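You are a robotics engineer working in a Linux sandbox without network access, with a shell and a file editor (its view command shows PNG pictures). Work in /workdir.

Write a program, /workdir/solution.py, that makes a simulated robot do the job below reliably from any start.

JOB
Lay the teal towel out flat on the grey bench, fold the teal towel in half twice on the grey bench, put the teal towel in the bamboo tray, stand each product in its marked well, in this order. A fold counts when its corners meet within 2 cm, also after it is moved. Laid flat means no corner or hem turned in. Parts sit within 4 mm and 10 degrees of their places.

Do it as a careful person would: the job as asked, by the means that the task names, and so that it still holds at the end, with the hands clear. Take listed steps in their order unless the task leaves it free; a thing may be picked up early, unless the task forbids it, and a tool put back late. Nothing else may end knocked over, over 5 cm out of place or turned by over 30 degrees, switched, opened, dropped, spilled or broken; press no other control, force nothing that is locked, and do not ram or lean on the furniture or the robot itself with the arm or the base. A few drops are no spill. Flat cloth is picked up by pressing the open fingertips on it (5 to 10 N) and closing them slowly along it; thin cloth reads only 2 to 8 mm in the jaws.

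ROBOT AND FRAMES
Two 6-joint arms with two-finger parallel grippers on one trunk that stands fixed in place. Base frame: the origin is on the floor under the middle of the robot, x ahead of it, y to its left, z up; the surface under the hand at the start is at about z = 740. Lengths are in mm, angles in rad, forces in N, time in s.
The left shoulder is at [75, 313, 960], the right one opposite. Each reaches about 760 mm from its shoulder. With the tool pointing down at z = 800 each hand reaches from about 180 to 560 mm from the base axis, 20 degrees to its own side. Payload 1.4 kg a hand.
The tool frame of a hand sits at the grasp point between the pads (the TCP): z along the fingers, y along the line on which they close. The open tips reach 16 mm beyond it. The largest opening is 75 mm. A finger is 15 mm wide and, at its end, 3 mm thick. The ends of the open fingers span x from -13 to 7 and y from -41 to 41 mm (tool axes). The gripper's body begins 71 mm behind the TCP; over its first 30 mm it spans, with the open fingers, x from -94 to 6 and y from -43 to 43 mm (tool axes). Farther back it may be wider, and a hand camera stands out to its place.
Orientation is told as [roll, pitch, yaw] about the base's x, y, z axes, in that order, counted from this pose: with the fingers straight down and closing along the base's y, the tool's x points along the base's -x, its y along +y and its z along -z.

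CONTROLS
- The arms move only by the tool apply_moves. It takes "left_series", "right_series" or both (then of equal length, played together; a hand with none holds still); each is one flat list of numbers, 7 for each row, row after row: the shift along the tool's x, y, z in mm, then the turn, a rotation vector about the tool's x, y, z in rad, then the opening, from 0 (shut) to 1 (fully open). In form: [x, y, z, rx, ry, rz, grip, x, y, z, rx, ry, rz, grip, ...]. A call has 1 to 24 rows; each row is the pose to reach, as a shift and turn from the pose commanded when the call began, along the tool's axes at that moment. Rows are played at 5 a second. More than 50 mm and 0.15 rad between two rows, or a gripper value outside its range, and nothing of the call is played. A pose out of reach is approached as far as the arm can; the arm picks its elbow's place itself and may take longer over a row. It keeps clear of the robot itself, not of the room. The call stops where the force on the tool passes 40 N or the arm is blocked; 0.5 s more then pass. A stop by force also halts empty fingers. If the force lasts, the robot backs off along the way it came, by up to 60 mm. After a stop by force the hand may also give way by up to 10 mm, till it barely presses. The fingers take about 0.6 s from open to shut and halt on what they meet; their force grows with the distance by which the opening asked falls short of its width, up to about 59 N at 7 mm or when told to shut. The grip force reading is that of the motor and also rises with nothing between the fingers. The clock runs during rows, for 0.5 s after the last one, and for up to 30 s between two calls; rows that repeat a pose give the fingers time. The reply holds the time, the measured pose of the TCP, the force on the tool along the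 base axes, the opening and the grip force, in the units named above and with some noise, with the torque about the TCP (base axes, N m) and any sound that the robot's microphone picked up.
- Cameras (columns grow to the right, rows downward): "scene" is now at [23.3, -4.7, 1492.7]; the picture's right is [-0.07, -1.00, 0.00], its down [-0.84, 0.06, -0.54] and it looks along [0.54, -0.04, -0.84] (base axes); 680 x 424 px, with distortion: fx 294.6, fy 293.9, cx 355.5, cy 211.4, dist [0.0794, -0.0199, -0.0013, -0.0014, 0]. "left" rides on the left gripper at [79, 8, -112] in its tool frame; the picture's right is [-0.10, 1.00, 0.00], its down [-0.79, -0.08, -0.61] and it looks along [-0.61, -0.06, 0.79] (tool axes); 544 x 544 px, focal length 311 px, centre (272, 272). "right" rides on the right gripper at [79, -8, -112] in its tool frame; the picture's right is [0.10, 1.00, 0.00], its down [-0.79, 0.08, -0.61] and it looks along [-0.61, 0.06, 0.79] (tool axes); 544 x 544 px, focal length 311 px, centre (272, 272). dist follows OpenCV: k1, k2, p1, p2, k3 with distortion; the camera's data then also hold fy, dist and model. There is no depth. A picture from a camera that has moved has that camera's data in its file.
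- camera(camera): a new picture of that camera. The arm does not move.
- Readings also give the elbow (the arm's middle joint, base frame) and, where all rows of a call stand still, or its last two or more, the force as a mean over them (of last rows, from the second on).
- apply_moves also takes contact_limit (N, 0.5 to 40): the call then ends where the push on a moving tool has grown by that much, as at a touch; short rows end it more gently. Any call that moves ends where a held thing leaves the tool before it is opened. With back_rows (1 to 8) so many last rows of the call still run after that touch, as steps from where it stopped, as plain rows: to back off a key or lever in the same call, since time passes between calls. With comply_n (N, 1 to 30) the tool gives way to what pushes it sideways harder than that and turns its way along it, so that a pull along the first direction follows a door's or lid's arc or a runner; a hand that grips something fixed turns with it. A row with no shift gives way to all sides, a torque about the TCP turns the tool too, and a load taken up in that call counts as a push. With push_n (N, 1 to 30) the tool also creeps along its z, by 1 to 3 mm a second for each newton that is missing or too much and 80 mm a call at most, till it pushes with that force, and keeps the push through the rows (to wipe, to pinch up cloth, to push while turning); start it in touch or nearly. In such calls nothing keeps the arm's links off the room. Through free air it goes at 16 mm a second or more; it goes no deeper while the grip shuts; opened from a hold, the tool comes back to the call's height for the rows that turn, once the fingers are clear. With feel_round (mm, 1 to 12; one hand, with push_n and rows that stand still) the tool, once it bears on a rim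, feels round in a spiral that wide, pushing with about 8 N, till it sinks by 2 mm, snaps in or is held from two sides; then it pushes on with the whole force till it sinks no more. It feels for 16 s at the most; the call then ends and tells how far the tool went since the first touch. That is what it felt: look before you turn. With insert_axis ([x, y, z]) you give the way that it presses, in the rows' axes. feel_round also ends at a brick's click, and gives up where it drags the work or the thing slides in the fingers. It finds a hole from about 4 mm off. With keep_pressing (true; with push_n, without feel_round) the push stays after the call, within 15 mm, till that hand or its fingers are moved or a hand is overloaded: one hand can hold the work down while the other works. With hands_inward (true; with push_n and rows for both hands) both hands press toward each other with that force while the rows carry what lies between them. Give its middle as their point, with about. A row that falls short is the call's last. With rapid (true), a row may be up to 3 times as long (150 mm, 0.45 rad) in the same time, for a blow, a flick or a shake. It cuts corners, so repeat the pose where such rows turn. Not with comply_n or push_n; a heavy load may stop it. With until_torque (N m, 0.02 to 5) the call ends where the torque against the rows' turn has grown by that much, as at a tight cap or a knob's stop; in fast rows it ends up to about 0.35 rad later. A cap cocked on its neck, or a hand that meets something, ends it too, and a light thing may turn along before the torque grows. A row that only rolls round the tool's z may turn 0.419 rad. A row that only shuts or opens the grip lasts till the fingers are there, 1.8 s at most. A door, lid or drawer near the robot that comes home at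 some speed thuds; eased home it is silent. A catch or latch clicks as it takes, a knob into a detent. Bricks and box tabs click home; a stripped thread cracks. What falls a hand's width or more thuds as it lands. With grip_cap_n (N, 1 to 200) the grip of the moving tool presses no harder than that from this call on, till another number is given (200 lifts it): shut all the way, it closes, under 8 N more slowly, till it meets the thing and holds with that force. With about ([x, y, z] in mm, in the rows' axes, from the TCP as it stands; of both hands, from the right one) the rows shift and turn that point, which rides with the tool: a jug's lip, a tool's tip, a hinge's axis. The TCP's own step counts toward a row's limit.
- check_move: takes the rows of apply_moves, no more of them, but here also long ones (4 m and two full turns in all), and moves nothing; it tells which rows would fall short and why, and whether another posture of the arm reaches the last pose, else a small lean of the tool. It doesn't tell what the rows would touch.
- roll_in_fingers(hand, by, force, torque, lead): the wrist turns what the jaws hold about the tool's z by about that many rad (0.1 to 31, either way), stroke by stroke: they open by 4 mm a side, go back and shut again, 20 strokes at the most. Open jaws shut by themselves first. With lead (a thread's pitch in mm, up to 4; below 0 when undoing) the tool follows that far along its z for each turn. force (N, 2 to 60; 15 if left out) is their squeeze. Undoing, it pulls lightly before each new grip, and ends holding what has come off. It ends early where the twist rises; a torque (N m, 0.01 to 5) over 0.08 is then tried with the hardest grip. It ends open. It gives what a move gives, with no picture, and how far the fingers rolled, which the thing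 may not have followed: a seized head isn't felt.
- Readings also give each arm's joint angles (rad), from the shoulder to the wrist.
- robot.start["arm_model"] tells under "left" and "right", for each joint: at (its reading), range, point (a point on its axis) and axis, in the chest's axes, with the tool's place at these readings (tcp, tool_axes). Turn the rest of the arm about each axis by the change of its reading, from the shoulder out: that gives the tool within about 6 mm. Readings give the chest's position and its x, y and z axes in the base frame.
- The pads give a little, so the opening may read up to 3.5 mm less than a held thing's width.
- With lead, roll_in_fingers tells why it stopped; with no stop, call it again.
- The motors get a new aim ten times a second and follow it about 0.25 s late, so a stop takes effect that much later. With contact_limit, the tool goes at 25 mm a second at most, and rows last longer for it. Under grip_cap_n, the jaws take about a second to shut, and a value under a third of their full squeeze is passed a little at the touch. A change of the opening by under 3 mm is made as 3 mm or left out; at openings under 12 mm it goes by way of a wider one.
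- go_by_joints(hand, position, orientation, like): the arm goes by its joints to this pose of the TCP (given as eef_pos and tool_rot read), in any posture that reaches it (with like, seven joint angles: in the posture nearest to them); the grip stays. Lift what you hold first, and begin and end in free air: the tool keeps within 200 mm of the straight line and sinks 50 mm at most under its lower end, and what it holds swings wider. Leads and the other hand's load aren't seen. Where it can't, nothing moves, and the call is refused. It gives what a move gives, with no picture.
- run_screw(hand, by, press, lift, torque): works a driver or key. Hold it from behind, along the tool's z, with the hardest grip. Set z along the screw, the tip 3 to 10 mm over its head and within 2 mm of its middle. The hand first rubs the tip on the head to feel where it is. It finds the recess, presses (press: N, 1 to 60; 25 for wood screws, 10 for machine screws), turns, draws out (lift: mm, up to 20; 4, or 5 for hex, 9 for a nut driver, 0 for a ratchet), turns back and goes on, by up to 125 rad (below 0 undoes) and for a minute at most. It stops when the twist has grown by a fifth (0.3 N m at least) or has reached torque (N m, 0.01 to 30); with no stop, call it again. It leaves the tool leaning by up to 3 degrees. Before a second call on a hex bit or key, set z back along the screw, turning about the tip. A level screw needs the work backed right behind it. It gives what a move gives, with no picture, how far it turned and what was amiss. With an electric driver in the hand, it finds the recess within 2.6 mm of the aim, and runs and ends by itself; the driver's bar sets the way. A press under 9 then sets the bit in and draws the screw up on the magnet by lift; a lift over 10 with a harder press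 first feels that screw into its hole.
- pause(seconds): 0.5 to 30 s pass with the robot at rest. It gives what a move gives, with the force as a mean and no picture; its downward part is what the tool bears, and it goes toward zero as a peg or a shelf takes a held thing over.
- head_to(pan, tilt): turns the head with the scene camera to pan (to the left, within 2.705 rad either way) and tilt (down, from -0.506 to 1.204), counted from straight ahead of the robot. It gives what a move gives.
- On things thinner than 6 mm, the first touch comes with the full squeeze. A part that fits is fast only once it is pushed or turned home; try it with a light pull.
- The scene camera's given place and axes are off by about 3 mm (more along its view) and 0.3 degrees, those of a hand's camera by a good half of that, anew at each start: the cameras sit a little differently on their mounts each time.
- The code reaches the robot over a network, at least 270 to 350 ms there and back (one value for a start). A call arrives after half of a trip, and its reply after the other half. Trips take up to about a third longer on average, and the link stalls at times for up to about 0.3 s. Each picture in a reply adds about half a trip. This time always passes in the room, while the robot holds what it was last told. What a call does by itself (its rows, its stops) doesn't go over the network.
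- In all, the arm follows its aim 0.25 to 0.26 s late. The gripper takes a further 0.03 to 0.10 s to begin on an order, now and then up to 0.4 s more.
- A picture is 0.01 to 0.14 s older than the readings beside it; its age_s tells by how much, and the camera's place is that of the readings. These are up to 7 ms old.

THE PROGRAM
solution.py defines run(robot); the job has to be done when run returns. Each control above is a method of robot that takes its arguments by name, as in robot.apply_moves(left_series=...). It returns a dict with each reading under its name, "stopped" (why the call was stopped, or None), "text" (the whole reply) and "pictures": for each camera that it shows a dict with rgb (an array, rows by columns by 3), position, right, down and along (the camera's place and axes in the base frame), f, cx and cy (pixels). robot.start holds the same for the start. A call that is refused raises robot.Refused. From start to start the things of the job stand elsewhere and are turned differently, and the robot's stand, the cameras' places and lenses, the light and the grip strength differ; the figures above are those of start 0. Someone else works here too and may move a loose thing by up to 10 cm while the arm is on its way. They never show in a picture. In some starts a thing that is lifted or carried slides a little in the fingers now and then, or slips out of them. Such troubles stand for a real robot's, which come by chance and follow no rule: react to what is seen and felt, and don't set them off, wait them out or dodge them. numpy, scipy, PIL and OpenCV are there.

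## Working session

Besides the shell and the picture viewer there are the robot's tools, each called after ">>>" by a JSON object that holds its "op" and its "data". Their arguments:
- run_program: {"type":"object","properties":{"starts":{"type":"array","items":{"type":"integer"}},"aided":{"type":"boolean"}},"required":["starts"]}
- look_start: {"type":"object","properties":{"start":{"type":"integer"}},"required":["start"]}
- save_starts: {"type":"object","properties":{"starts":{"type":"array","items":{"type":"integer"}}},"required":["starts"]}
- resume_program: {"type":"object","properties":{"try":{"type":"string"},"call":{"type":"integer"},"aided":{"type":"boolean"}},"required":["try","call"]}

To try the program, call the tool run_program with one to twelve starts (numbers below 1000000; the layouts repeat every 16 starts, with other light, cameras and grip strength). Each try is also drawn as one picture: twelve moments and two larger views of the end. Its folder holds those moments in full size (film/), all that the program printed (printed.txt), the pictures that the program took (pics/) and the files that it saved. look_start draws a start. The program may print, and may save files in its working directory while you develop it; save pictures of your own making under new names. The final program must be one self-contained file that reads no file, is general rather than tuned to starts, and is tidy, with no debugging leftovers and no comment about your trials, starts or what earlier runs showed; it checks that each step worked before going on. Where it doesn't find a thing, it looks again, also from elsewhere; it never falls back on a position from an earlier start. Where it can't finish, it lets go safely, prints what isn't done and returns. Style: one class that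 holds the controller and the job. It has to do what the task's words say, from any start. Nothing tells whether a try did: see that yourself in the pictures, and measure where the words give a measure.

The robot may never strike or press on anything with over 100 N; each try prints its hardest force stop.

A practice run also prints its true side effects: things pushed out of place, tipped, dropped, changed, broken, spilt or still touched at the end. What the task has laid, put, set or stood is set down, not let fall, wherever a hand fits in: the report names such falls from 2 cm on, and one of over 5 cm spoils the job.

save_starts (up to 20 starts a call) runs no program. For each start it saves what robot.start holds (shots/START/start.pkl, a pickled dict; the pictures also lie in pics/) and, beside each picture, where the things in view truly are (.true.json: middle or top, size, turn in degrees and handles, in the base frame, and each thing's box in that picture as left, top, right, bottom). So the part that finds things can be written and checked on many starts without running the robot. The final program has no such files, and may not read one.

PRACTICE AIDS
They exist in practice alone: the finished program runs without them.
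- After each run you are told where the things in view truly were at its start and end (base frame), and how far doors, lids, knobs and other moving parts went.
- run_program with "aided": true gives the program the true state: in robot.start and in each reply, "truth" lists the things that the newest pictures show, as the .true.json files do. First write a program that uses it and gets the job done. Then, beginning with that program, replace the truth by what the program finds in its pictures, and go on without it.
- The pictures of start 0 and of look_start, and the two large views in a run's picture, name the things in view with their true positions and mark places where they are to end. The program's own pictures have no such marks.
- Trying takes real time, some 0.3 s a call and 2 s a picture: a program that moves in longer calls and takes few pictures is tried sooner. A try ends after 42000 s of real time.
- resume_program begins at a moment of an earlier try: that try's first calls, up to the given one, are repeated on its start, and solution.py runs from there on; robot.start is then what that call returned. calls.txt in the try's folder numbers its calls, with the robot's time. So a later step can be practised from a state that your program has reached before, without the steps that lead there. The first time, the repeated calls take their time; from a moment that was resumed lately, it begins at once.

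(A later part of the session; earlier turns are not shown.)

>>> {"op": "run_program", "data": {"starts": [80,81,83,84,87,89,92,93], "aided": true}}

```text
start 80: the program ran to its end; ended at 280 s after 116 calls; force stops 1, the hardest at 42 N; side effects: none; picture: runs/064_start80/film.png
truly, at the start (base frame, mm): teal towel middle [404.0, 1.0, 758.0], its own corners [[280.0, -23.0, 743.0], [403.0, -98.0, 743.0], [526.0, -28.0, 743.0], [370.0, 110.0, 743.0]], 35% lying open; grey bench top [600.0, -55.0, 740.0], turned -90.0 degrees; facial tray top [399.0, -414.0, 745.0], turned -112.0 degrees; facial caddy middle [657.0, 210.0, 750.0], turned 38.0 degrees; small cleanser bottle middle [473.0, 266.0, 792.0], turned -85.0 degrees; small toner bottle middle [478.0, 198.0, 788.0], turned -85.0 degrees; small serum bottle middle [467.0, 334.0, 781.0], turned -85.0 degrees; small mask jar middle [410.0, 193.0, 769.0], turned -85.0 degrees; small cream jar middle [399.0, 328.0, 768.0], turned -85.0 degrees; small eye gel vial middle [405.0, 261.0, 776.0], turned -85.0 degrees; bamboo tray middle [399.0, -414.0, 751.0], turned -112.0 degrees; goods board middle [439.0, 263.0, 744.0], turned -85.0 degrees
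truly, at the end (base frame, mm): teal towel middle [381.0, -59.0, 743.0], its own corners [[226.0, -223.0, 743.0], [541.0, -210.0, 743.0], [530.0, 102.0, 751.0], [217.0, 93.0, 743.0]], 100% lying open; grey bench top [600.0, -55.0, 740.0], turned -90.0 degrees; facial tray top [399.0, -414.0, 745.0], turned -112.0 degrees; facial caddy middle [657.0, 210.0, 750.0], turned 38.0 degrees; small cleanser bottle middle [473.0, 266.0, 792.0], turned -85.0 degrees; small toner bottle middle [478.0, 198.0, 788.0], turned -85.0 degrees; small serum bottle middle [467.0, 334.0, 781.0], turned -85.0 degrees; small mask jar middle [410.0, 193.0, 769.0], turned -85.0 degrees; small cream jar middle [399.0, 328.0, 768.0], turned -85.0 degrees; small eye gel vial middle [405.0, 261.0, 776.0], turned -85.0 degrees; bamboo tray middle [399.0, -414.0, 751.0], turned -112.0 degrees; goods board middle [439.0, 263.0, 744.0], turned -85.0 degrees
spread 88 ok | NEAR 96 11/3/5/6 | FAR 97 ok | s 100 ok | NEAR 98 ok | FAR 97 ok | s 100 ok |

start 81: the program ran to its end; ended at 333 s after 133 calls; force stops 0; side effects: none; picture: runs/064_start81/film.png
truly, at the start (base frame, mm): teal towel middle [404.0, 1.0, 758.0], its own corners [[280.0, -23.0, 743.0], [403.0, -98.0, 743.0], [526.0, -28.0, 743.0], [370.0, 110.0, 743.0]], 35% lying open; grey bench top [600.0, -55.0, 740.0], turned -90.0 degrees; facial tray top [405.0, -368.0, 745.0], turned -71.0 degrees; facial caddy middle [634.0, 233.0, 750.0], turned 106.0 degrees; small cleanser bottle middle [462.0, 247.0, 792.0], turned -90.0 degrees; small toner bottle middle [463.0, 179.0, 788.0], turned -90.0 degrees; small serum bottle middle [461.0, 315.0, 781.0], turned -90.0 degrees; small mask jar middle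 [395.0, 178.0, 769.0], turned -90.0 degrees; small cream jar middle [393.0, 314.0, 768.0], turned -90.0 degrees; small eye gel vial middle [394.0, 246.0, 776.0], turned -90.0 degrees; goods board middle [428.0, 247.0, 744.0], turned -90.0 degrees; bamboo tray middle [405.0, -368.0, 751.0], turned -71.0 degrees
truly, at the end (base frame, mm): teal towel middle [381.0, -37.0, 743.0], its own corners [[226.0, -199.0, 748.0], [542.0, -192.0, 743.0], [532.0, 125.0, 743.0], [219.0, 116.0, 743.0]], 100% lying open; grey bench top [600.0, -55.0, 740.0], turned -90.0 degrees; facial tray top [405.0, -368.0, 745.0], turned -71.0 degrees; facial caddy middle [634.0, 233.0, 750.0], turned 106.0 degrees; small cleanser bottle middle [462.0, 247.0, 792.0], turned -90.0 degrees; small toner bottle middle [463.0, 179.0, 788.0], turned -90.0 degrees; small serum bottle middle [461.0, 315.0, 781.0], turned -90.0 degrees; small mask jar middle [395.0, 178.0, 769.0], turned -90.0 degrees; small cream jar middle [393.0, 314.0, 768.0], turned -90.0 degrees; small eye gel vial middle [394.0, 246.0, 776.0], turned -90.0 degrees; bamboo tray middle [405.0, -368.0, 751.0], turned -71.0 degrees; goods board middle [428.0, 247.0, 744.0], turned -90.0 degrees
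spread 89 ok | NEAR 89 ok | FAR 97 ok | s 100 ok | NEAR 97 ok | FAR 99 3/4/9/4 | s 101 ok |

start 83: the program ran to its end; ended at 272 s after 111 calls; force stops 0; side effects: none; picture: runs/064_start83/film.png
truly, at the start (base frame, mm): teal towel middle [404.0, 1.0, 758.0], its own corners [[280.0, -23.0, 743.0], [403.0, -98.0, 743.0], [526.0, -28.0, 743.0], [370.0, 110.0, 743.0]], 35% lying open; grey bench top [600.0, -55.0, 740.0], turned -90.0 degrees; facial tray top [434.0, -433.0, 745.0], turned -121.0 degrees; facial caddy middle [641.0, 126.0, 750.0], turned -130.0 degrees; small cleanser bottle middle [475.0, 276.0, 792.0], turned -84.0 degrees; small toner bottle middle [482.0, 208.0, 788.0], turned -84.0 degrees; small serum bottle middle [467.0, 343.0, 781.0], turned -84.0 degrees; small mask jar middle [415.0, 201.0, 769.0], turned -84.0 degrees; small cream jar middle [399.0, 336.0, 768.0], turned -84.0 degrees; small eye gel vial middle [407.0, 268.0, 776.0], turned -84.0 degrees; goods board middle [441.0, 272.0, 744.0], turned -84.0 degrees
truly, at the end (base frame, mm): teal towel middle [378.0, -103.0, 743.0], its own corners [[225.0, -268.0, 743.0], [540.0, -255.0, 743.0], [531.0, 62.0, 749.0], [214.0, 48.0, 743.0]], 100% lying open; grey bench top [600.0, -55.0, 740.0], turned -90.0 degrees; facial tray top [434.0, -433.0, 745.0], turned -121.0 degrees; facial caddy middle [641.0, 126.0, 750.0], turned -130.0 degrees; small cleanser bottle middle [475.0, 276.0, 792.0], turned -84.0 degrees; small toner bottle middle [482.0, 208.0, 788.0], turned -84.0 degrees; small serum bottle middle [467.0, 343.0, 781.0], turned -84.0 degrees; small mask jar middle [415.0, 201.0, 769.0], turned -84.0 degrees; small cream jar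 middle [399.0, 336.0, 768.0], turned -84.0 degrees; small eye gel vial middle [407.0, 268.0, 776.0], turned -84.0 degrees; bamboo tray middle [434.0, -433.0, 751.0], turned -121.0 degrees; goods board middle [441.0, 272.0, 744.0], turned -84.0 degrees
spread 93 8/3/2/13 | NEAR 95 4/3/1/37 | FAR 97 ok | s 100 ok | NEAR 99 ok | FAR 98 ok | s 101 ok |

start 84: the program ran to its end; ended at 285 s after 113 calls; force stops 0; side effects: none; picture: runs/064_start84/film.png
truly, at the start (base frame, mm): teal towel middle [404.0, 1.0, 758.0], its own corners [[280.0, -23.0, 743.0], [403.0, -98.0, 743.0], [526.0, -28.0, 743.0], [370.0, 110.0, 743.0]], 35% lying open; grey bench top [600.0, -55.0, 740.0], turned -90.0 degrees; facial tray top [365.0, -434.0, 745.0], turned -77.0 degrees; facial caddy middle [647.0, 181.0, 750.0], turned 169.0 degrees; small cleanser bottle middle [468.0, 219.0, 792.0], turned -97.0 degrees; small toner bottle middle [460.0, 152.0, 788.0], turned -97.0 degrees; small serum bottle middle [477.0, 287.0, 781.0], turned -97.0 degrees; small mask jar middle [392.0, 160.0, 769.0], turned -97.0 degrees; small cream jar middle [409.0, 295.0, 768.0], turned -97.0 degrees; small eye gel vial middle [401.0, 228.0, 776.0], turned -97.0 degrees; goods board middle [435.0, 224.0, 744.0], turned -97.0 degrees; bamboo tray middle [365.0, -434.0, 751.0], turned -77.0 degrees
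truly, at the end (base frame, mm): teal towel middle [380.0, -60.0, 743.0], its own corners [[228.0, -223.0, 749.0], [544.0, -213.0, 743.0], [529.0, 102.0, 743.0], [215.0, 92.0, 743.0]], 100% lying open; grey bench top [600.0, -55.0, 740.0], turned -90.0 degrees; facial tray top [365.0, -434.0, 745.0], turned -77.0 degrees; facial caddy middle [647.0, 181.0, 750.0], turned 169.0 degrees; small cleanser bottle middle [468.0, 219.0, 792.0], turned -97.0 degrees; small toner bottle middle [460.0, 152.0, 788.0], turned -97.0 degrees; small serum bottle middle [477.0, 287.0, 781.0], turned -97.0 degrees; small mask jar middle [392.0, 160.0, 769.0], turned -97.0 degrees; small cream jar middle [409.0, 295.0, 768.0], turned -97.0 degrees; small eye gel vial middle [401.0, 228.0, 776.0], turned -97.0 degrees; bamboo tray middle [365.0, -434.0, 751.0], turned -77.0 degrees; goods board middle [435.0, 224.0, 744.0], turned -97.0 degrees
spread 87 ok | NEAR 98 ok | FAR 98 ok | s 101 ok | NEAR 97 ok | FAR 98 ok | s 101 ok |

start 87: the program ran to its end; ended at 272 s after 121 calls; force stops 0; side effects: none; picture: runs/064_start87/film.png
truly, at the start (base frame, mm): teal towel middle [404.0, 1.0, 758.0], its own corners [[280.0, -23.0, 743.0], [403.0, -98.0, 743.0], [526.0, -28.0, 743.0], [370.0, 110.0, 743.0]], 35% lying open; grey bench top [600.0, -55.0, 740.0], turned -90.0 degrees; facial tray top [343.0, -437.0, 745.0], turned -107.0 degrees; facial caddy middle [676.0, 226.0, 750.0], turned -130.0 degrees; small cleanser bottle middle [478.0, 211.0, 792.0], turned -97.0 degrees; small toner bottle middle [470.0, 144.0, 788.0], turned -97.0 degrees; small serum bottle middle [494.0, 354.0, 773.0], turned -131.0 degrees; small mask jar middle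 [402.0, 152.0, 769.0], turned -97.0 degrees; small cream jar middle [418.0, 287.0, 768.0], turned -97.0 degrees; small eye gel vial middle [410.0, 219.0, 776.0], turned -97.0 degrees; goods board middle [444.0, 215.0, 744.0], turned -97.0 degrees; bamboo tray middle [343.0, -437.0, 751.0], turned -107.0 degrees
truly, at the end (base frame, mm): teal towel middle [375.0, -66.0, 743.0], its own corners [[218.0, -225.0, 743.0], [533.0, -222.0, 743.0], [524.0, 93.0, 752.0], [215.0, 89.0, 743.0]], 100% lying open; grey bench top [600.0, -55.0, 740.0], turned -90.0 degrees; facial tray top [343.0, -437.0, 745.0], turned -107.0 degrees; facial caddy middle [676.0, 226.0, 750.0], turned -130.0 degrees; small cleanser bottle middle [478.0, 211.0, 792.0], turned -97.0 degrees; small toner bottle middle [470.0, 144.0, 788.0], turned -97.0 degrees; small serum bottle middle [494.0, 354.0, 773.0], turned -131.0 degrees; small mask jar middle [402.0, 152.0, 769.0], turned -97.0 degrees; small cream jar middle [418.0, 287.0, 768.0], turned -97.0 degrees; small eye gel vial middle [410.0, 219.0, 776.0], turned -97.0 degrees; bamboo tray middle [343.0, -437.0, 751.0], turned -107.0 degrees; goods board middle [444.0, 215.0, 744.0], turned -97.0 degrees
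spread 88 ok | NEAR 89 ok | FAR 98 ok | s 100 ok | NEAR 98 ok | FAR 96 ok | s 100 ok |

start 89: the program ran to its end; ended at 275 s after 112 calls; force stops 1, the hardest at 40 N; side effects: none; picture: runs/064_start89/film.png
truly, at the start (base frame, mm): teal towel middle [404.0, -49.0, 758.0], its own corners [[280.0, -73.0, 743.0], [403.0, -148.0, 743.0], [526.0, -78.0, 743.0], [370.0, 60.0, 743.0]], 35% lying open; grey bench top [600.0, -105.0, 740.0], turned -90.0 degrees; facial tray top [383.0, -418.0, 745.0], turned -87.0 degrees; facial caddy middle [637.0, 104.0, 750.0], turned -6.0 degrees; small cleanser bottle middle [482.0, 204.0, 792.0], turned -89.0 degrees; small toner bottle middle [483.0, 136.0, 788.0], turned -89.0 degrees; small serum bottle middle [480.0, 272.0, 781.0], turned -89.0 degrees; small mask jar middle [415.0, 135.0, 769.0], turned -89.0 degrees; small cream jar middle [412.0, 271.0, 768.0], turned -89.0 degrees; small eye gel vial middle [414.0, 203.0, 776.0], turned -89.0 degrees; goods board middle [448.0, 204.0, 744.0], turned -89.0 degrees; bamboo tray middle [383.0, -418.0, 751.0], turned -87.0 degrees
truly, at the end (base frame, mm): teal towel middle [384.0, -125.0, 743.0], its own corners [[228.0, -285.0, 743.0], [541.0, -276.0, 743.0], [539.0, 37.0, 743.0], [222.0, 31.0, 743.0]], 100% lying open; grey bench top [600.0, -105.0, 740.0], turned -90.0 degrees; facial tray top [383.0, -418.0, 745.0], turned -87.0 degrees; facial caddy middle [637.0, 104.0, 750.0], turned -6.0 degrees; small cleanser bottle middle [482.0, 204.0, 792.0], turned -89.0 degrees; small toner bottle middle [483.0, 136.0, 788.0], turned -89.0 degrees; small serum bottle middle [480.0, 272.0, 781.0], turned -89.0 degrees; small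 mask jar middle [415.0, 135.0, 769.0], turned -89.0 degrees; small cream jar middle [412.0, 271.0, 768.0], turned -89.0 degrees; small eye gel vial middle [414.0, 203.0, 776.0], turned -89.0 degrees; bamboo tray middle [383.0, -418.0, 751.0], turned -87.0 degrees; goods board middle [448.0, 204.0, 744.0], turned -89.0 degrees
spread 87 ok | NEAR 97 3/9/8/4 | FAR 97 4/10/5/5 | s 100 ok | NEAR 98 ok | FAR 98 3/9/9/6 | s 100 3/10/9/4 |

start 92: the program ran to its end; ended at 283 s after 108 calls; force stops 0; side effects: none; picture: runs/064_start92/film.png
truly, at the start (base frame, mm): teal towel middle [404.0, -49.0, 758.0], its own corners [[280.0, -73.0, 743.0], [403.0, -148.0, 743.0], [526.0, -78.0, 743.0], [370.0, 60.0, 743.0]], 35% lying open; grey bench top [600.0, -105.0, 740.0], turned -90.0 degrees; facial tray top [449.0, -420.0, 745.0], turned -120.0 degrees; facial caddy middle [647.0, 179.0, 750.0], turned 140.0 degrees; small cleanser bottle middle [469.0, 192.0, 792.0], turned -101.0 degrees; small toner bottle middle [456.0, 125.0, 788.0], turned -101.0 degrees; small serum bottle middle [482.0, 259.0, 781.0], turned -101.0 degrees; small mask jar middle [389.0, 138.0, 769.0], turned -101.0 degrees; small cream jar middle [415.0, 271.0, 768.0], turned -101.0 degrees; small eye gel vial middle [402.0, 204.0, 776.0], turned -101.0 degrees; goods board middle [436.0, 198.0, 744.0], turned -101.0 degrees; bamboo tray middle [449.0, -420.0, 751.0], turned -120.0 degrees
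truly, at the end (base frame, mm): teal towel middle [383.0, -79.0, 743.0], its own corners [[226.0, -238.0, 743.0], [541.0, -234.0, 743.0], [537.0, 82.0, 743.0], [223.0, 76.0, 743.0]], 100% lying open; grey bench top [600.0, -105.0, 740.0], turned -90.0 degrees; facial tray top [449.0, -420.0, 745.0], turned -120.0 degrees; facial caddy middle [647.0, 179.0, 750.0], turned 140.0 degrees; small cleanser bottle middle [469.0, 192.0, 792.0], turned -101.0 degrees; small toner bottle middle [456.0, 125.0, 788.0], turned -101.0 degrees; small serum bottle middle [482.0, 259.0, 781.0], turned -101.0 degrees; small mask jar middle [389.0, 138.0, 769.0], turned -101.0 degrees; small cream jar middle [415.0, 271.0, 768.0], turned -101.0 degrees; small eye gel vial middle [402.0, 204.0, 776.0], turned -101.0 degrees; bamboo tray middle [449.0, -420.0, 751.0], turned -120.0 degrees; goods board middle [436.0, 198.0, 744.0], turned -101.0 degrees
spread 91 ok | NEAR 99 ok | FAR 99 ok | s 101 4/3/9/4 | NEAR 99 ok | FAR 98 ok | s 101 ok |

start 93: the program ran to its end; ended at 269 s after 106 calls; force stops 0; side effects: none; picture: runs/064_start93/film.png
truly, at the start (base frame, mm): teal towel middle [404.0, 101.0, 758.0], its own corners [[280.0, 77.0, 743.0], [403.0, 2.0, 743.0], [526.0, 72.0, 743.0], [370.0, 210.0, 743.0]], 35% lying open; grey bench top [600.0, 45.0, 740.0], turned -90.0 degrees; facial tray top [360.0, -261.0, 745.0], turned -110.0 degrees; facial caddy middle [668.0, 263.0, 750.0], turned 71.0 degrees; small cleanser bottle middle [466.0, 339.0, 792.0], turned -94.0 degrees; small toner bottle middle [461.0, 271.0, 788.0], turned -94.0 degrees; small serum bottle middle [471.0, 407.0, 781.0], turned -94.0 degrees; small mask jar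 middle [393.0, 276.0, 769.0], turned -94.0 degrees; small cream jar middle [373.0, 459.0, 764.0], turned 179.0 degrees; small eye gel vial middle [398.0, 344.0, 776.0], turned -94.0 degrees; bamboo tray middle [360.0, -261.0, 751.0], turned -110.0 degrees; goods board middle [432.0, 341.0, 744.0], turned -94.0 degrees
truly, at the end (base frame, mm): teal towel middle [387.0, 61.0, 743.0], its own corners [[221.0, -92.0, 743.0], [536.0, -100.0, 745.0], [547.0, 214.0, 743.0], [232.0, 219.0, 743.0]], 100% lying open; grey bench top [600.0, 45.0, 740.0], turned -90.0 degrees; facial tray top [360.0, -261.0, 745.0], turned -110.0 degrees; facial caddy middle [668.0, 263.0, 750.0], turned 71.0 degrees; small cleanser bottle middle [466.0, 339.0, 792.0], turned -94.0 degrees; small toner bottle middle [461.0, 271.0, 788.0], turned -94.0 degrees; small serum bottle middle [471.0, 407.0, 781.0], turned -94.0 degrees; small mask jar middle [393.0, 276.0, 769.0], turned -94.0 degrees; small cream jar middle [373.0, 459.0, 764.0], turned 179.0 degrees; small eye gel vial middle [398.0, 344.0, 776.0], turned -94.0 degrees; goods board middle [432.0, 341.0, 744.0], turned -94.0 degrees; bamboo tray middle [360.0, -261.0, 751.0], turned -110.0 degrees
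spread 90 ok | NEAR 100 ok | FAR 98 ok | s 101 ok | NEAR 98 ok | FAR 98 ok | s 101 ok |
```

```bash
cd /workdir; for s in 80 89; do grep -B3 -A2 "force" runs/064_start$s/out.txt | cut -c1-260; done; grep -h ">>" runs/064*/out.txt | cut -c1-140 | sort | uniq -c | sort -rn | head
```

```text
85 197.8 press/pinch/take_edge r tips [ 242.4 -200.   759.2] err [-2.9  0.5  0.7] [0.4 0.5 0.2] F [-1.2, -1.9, 2.3] gap 48.1
86 199.7 press/pinch/take_edge r tips [ 245.9 -198.4  744.4] err [-2.5  2.9 13.9] [ 0.1  0.5 -0. ] F [-5.8, 0.9, 29.3] gap 48.1
87 202.6 pinch/take_edge/redrape r tips [ 249.2 -200.9  744.8] err [-19.6   0.1  15. ] [-1.   2.4 -0.1] F [0.1, 0.1, 1.5] gap 18.2
     >> ['stopped in row 10 (right hand): the force on the tool passed its limit at 42 N (the readings are from after the stop); the commanded pose is now the measured one']
88 204.2 pinch/take_edge/redrape r tips [ 253.3 -200.7  742.1] err [-9.7  0.5 11.6] [-0.7  1.6 -0.2] F [-9.4, 3.2, 26.5] gap 18.4
89 208.8 pinch/take_edge/redrape r tips [ 270.5 -202.6  742.3] err [ 0.8 -1.5 12.3] [-1.4 -0.7  0.3] F [-6.4, 0.3, 23.7] gap 5.3
38 90.0 press/pinch/take_edge r tips [ 259.  -238.2  760. ] err [0.5 0.8 1.5] [ 0.4 -0.1  0. ] F [-0.3, -1.3, -0.4] gap 42.0
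39 91.7 press/pinch/take_edge l tips [259.8  22.8 748.7] err [ 1.7 -1.1 18.2] [-0.3  0.1  0.1] F [1.7, -3.6, -1.2] gap 42.0
39 91.7 press/pinch/take_edge r tips [ 258.4 -239.2  740.3] err [0.6 0.8 9.8] [ 0.3  0.2 -0.1] F [0.3, 0.5, 0.8] gap 42.0
     >> ['stopped in row 5 (right hand): the force on the tool passed its limit at 40 N (the readings are from after the stop); the commanded pose is now the measured one']
40 95.3 pinch/take_edge/redrape l tips [276.9  22.2 747. ] err [-0.9 -1.3 -1.1] [-0.3 -0.2  0.1] F [-2.1, 1.5, 0.0] gap 0.3
40 95.3 pinch/take_edge/redrape r tips [ 275.1 -239.4  741.2] err [-1.3 -0.9  1.5] [-0.3  0.1 -0.3] F [-0.2, 1.0, 1.0] gap 4.2
      4      >> ['stopped in row 3 (left hand): the arm was blocked (arm near the other arm); the commanded pose is now the measured one']
      3      >> ['stopped in row 2 (right hand): the held thing left the tool; the commanded pose is now the measured one']
      2      >> ['stopped in row 3 (left hand): the held thing left the tool; the commanded pose is now the measured one']
      2      >> ['stopped in row 2 (left hand): the arm was blocked (arm near the other arm); the commanded pose is now the measured one']
      2      >> ['stopped in row 10 (left hand): the held thing left the tool; the commanded pose is now the measured one']
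      1      >> ['the left forearm leant on something, up to 5 N', 'stopped in row 3 (left hand): the arm was blocked (arm near the other arm); the 
      1      >> ['stopped in row 7 (left hand): the held thing left the tool; the commanded pose is now the measured one']
      1      >> ['stopped in row 5 (right hand): the force on the tool passed its limit at 40 N (the readings are from after the stop); the commande
      1      >> ['stopped in row 12 (left hand): the held thing left the tool; the commanded pose is now the measured one']
      1      >> ['stopped in row 10 (right hand): the force on the tool passed its limit at 42 N (the readings are from after the stop); the command
```

```bash
cd /workdir; grep -B2 -E "leant|near the other" runs/064*/out.txt | cut -c1-210 | sed 's/runs.064_//'; grep -l -E "leant|near the other" runs/06[0-3]*/out.txt; grep -h -B1 -E "leant|near the other|rammed|struck" runs/06[0-3]*/out.txt | cut -c1-150 | head -20
```

```text
start80/out.txt-39 94.4 press/pinch/take_edge l tips [257.3  76.8 754.4] err [-1.8  3.9 23.9] [ 0.2  0.7 -0.1] F [0.9, -1.0, -0.3] gap 42.0
start80/out.txt-39 94.4 press/pinch/take_edge r tips [ 255.6 -180.8  761.9] err [-3.3 -5.5 31.4] [ 1.9  0.5 -0.1] F [-0.2, 0.8, -1.0] gap 42.0
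start80/out.txt:     >> ['stopped in row 3 (left hand): the arm was blocked (arm near the other arm); the commanded pose is now the measured one']
--
start80/out.txt-45 102.8 press/pinch/take_edge l tips [270.   70.7 789.8] err [ 8.5 -1.  31.2] [-5.5  1.7 -0.1] F [0.4, -1.1, -0.5] gap 47.5
start80/out.txt-45 102.8 press/pinch/take_edge r tips [ 266.3 -178.   789.8] err [ 7.8 -1.7 31.3] [5.9 1.2 0. ] F [0.1, -0.5, 0.1] gap 48.1
start80/out.txt:     >> ['the left forearm leant on something, up to 5 N', 'stopped in row 3 (left hand): the arm was blocked (arm near the other arm); the commanded pose is now the measured one']
--
start81/out.txt-52 150.3 press/pinch/take_edge l tips [258.9 104.  752.8] err [ 0.9  5.  22.3] [ 0.4 -0.2 -0.2] F [0.1, -0.6, -0.7] gap 41.6
start81/out.txt-52 150.3 press/pinch/take_edge r tips [ 253.4 -161.1  765.4] err [-4.1 -8.4 34.9] [ 1.2  1.6 -2. ] F [0.5, 0.3, 0.0] gap 41.9
start81/out.txt:     >> ['stopped in row 2 (left hand): the arm was blocked (arm near the other arm); the commanded pose is now the measured one']
--
start83/out.txt-38 96.7 press/pinch/take_edge l tips [274.5  14.4 789.7] err [-13.9  -7.5  31.1] [-6.8  0.4  0. ] F [0.4, -0.5, -0.6] gap 42.1
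start83/out.txt-38 96.7 press/pinch/take_edge r tips [ 262.4 -220.   789.6] err [ 7.3 -8.4 31. ] [ 7.  -0.4 -0. ] F [0.0, -0.3, -0.1] gap 42.1
start83/out.txt:     >> ['stopped in row 3 (left hand): the arm was blocked (arm near the other arm); the commanded pose is now the measured one']
--
start87/out.txt-39 86.8 press/pinch/take_edge l tips [255.3  81.8 757.1] err [-1.8 -0.  26.6] [-0.2  0.2  0. ] F [-0.3, 0.0, -0.7] gap 42.0
start87/out.txt-39 86.8 press/pinch/take_edge r tips [ 259.8 -180.9  763.1] err [ 1.  -4.2 32.6] [2.3 0.3 0. ] F [0.9, 1.3, -1.0] gap 42.0
start87/out.txt:     >> ['stopped in row 2 (left hand): the arm was blocked (arm near the other arm); the commanded pose is now the measured one']
--
start87/out.txt-46 96.8 press/pinch/take_edge l tips [256.7  84.5 755.9] err [-2.7  5.4 25.4] [ 0.1  0.1 -0.3] F [0.0, -1.8, 0.3] gap 48.0
start87/out.txt-46 96.8 press/pinch/take_edge r tips [ 261.5 -178.7  767.3] err [ 2.8  0.6 36.8] [2.  0.5 0.1] F [-0.2, 0.4, 0.1] gap 48.0
start87/out.txt:     >> ['stopped in row 3 (left hand): the arm was blocked (arm near the other arm); the commanded pose is now the measured one']
--
start87/out.txt-53 106.8 press/pinch/take_edge l tips [256.1  84.5 755.8] err [-4.7  4.4 25.3] [0.1 0.2 0.1] F [0.7, -1.9, 0.4] gap 54.0
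start87/out.txt-53 106.8 press/pinch/take_edge r tips [ 264.8 -179.1  768.1] err [ 5.2  1.2 37.6] [2.2 0.6 0.1] F [-0.1, -0.5, -1.4] gap 53.8
start87/out.txt:     >> ['stopped in row 3 (left hand): the arm was blocked (arm near the other arm); the commanded pose is now the measured one']
```

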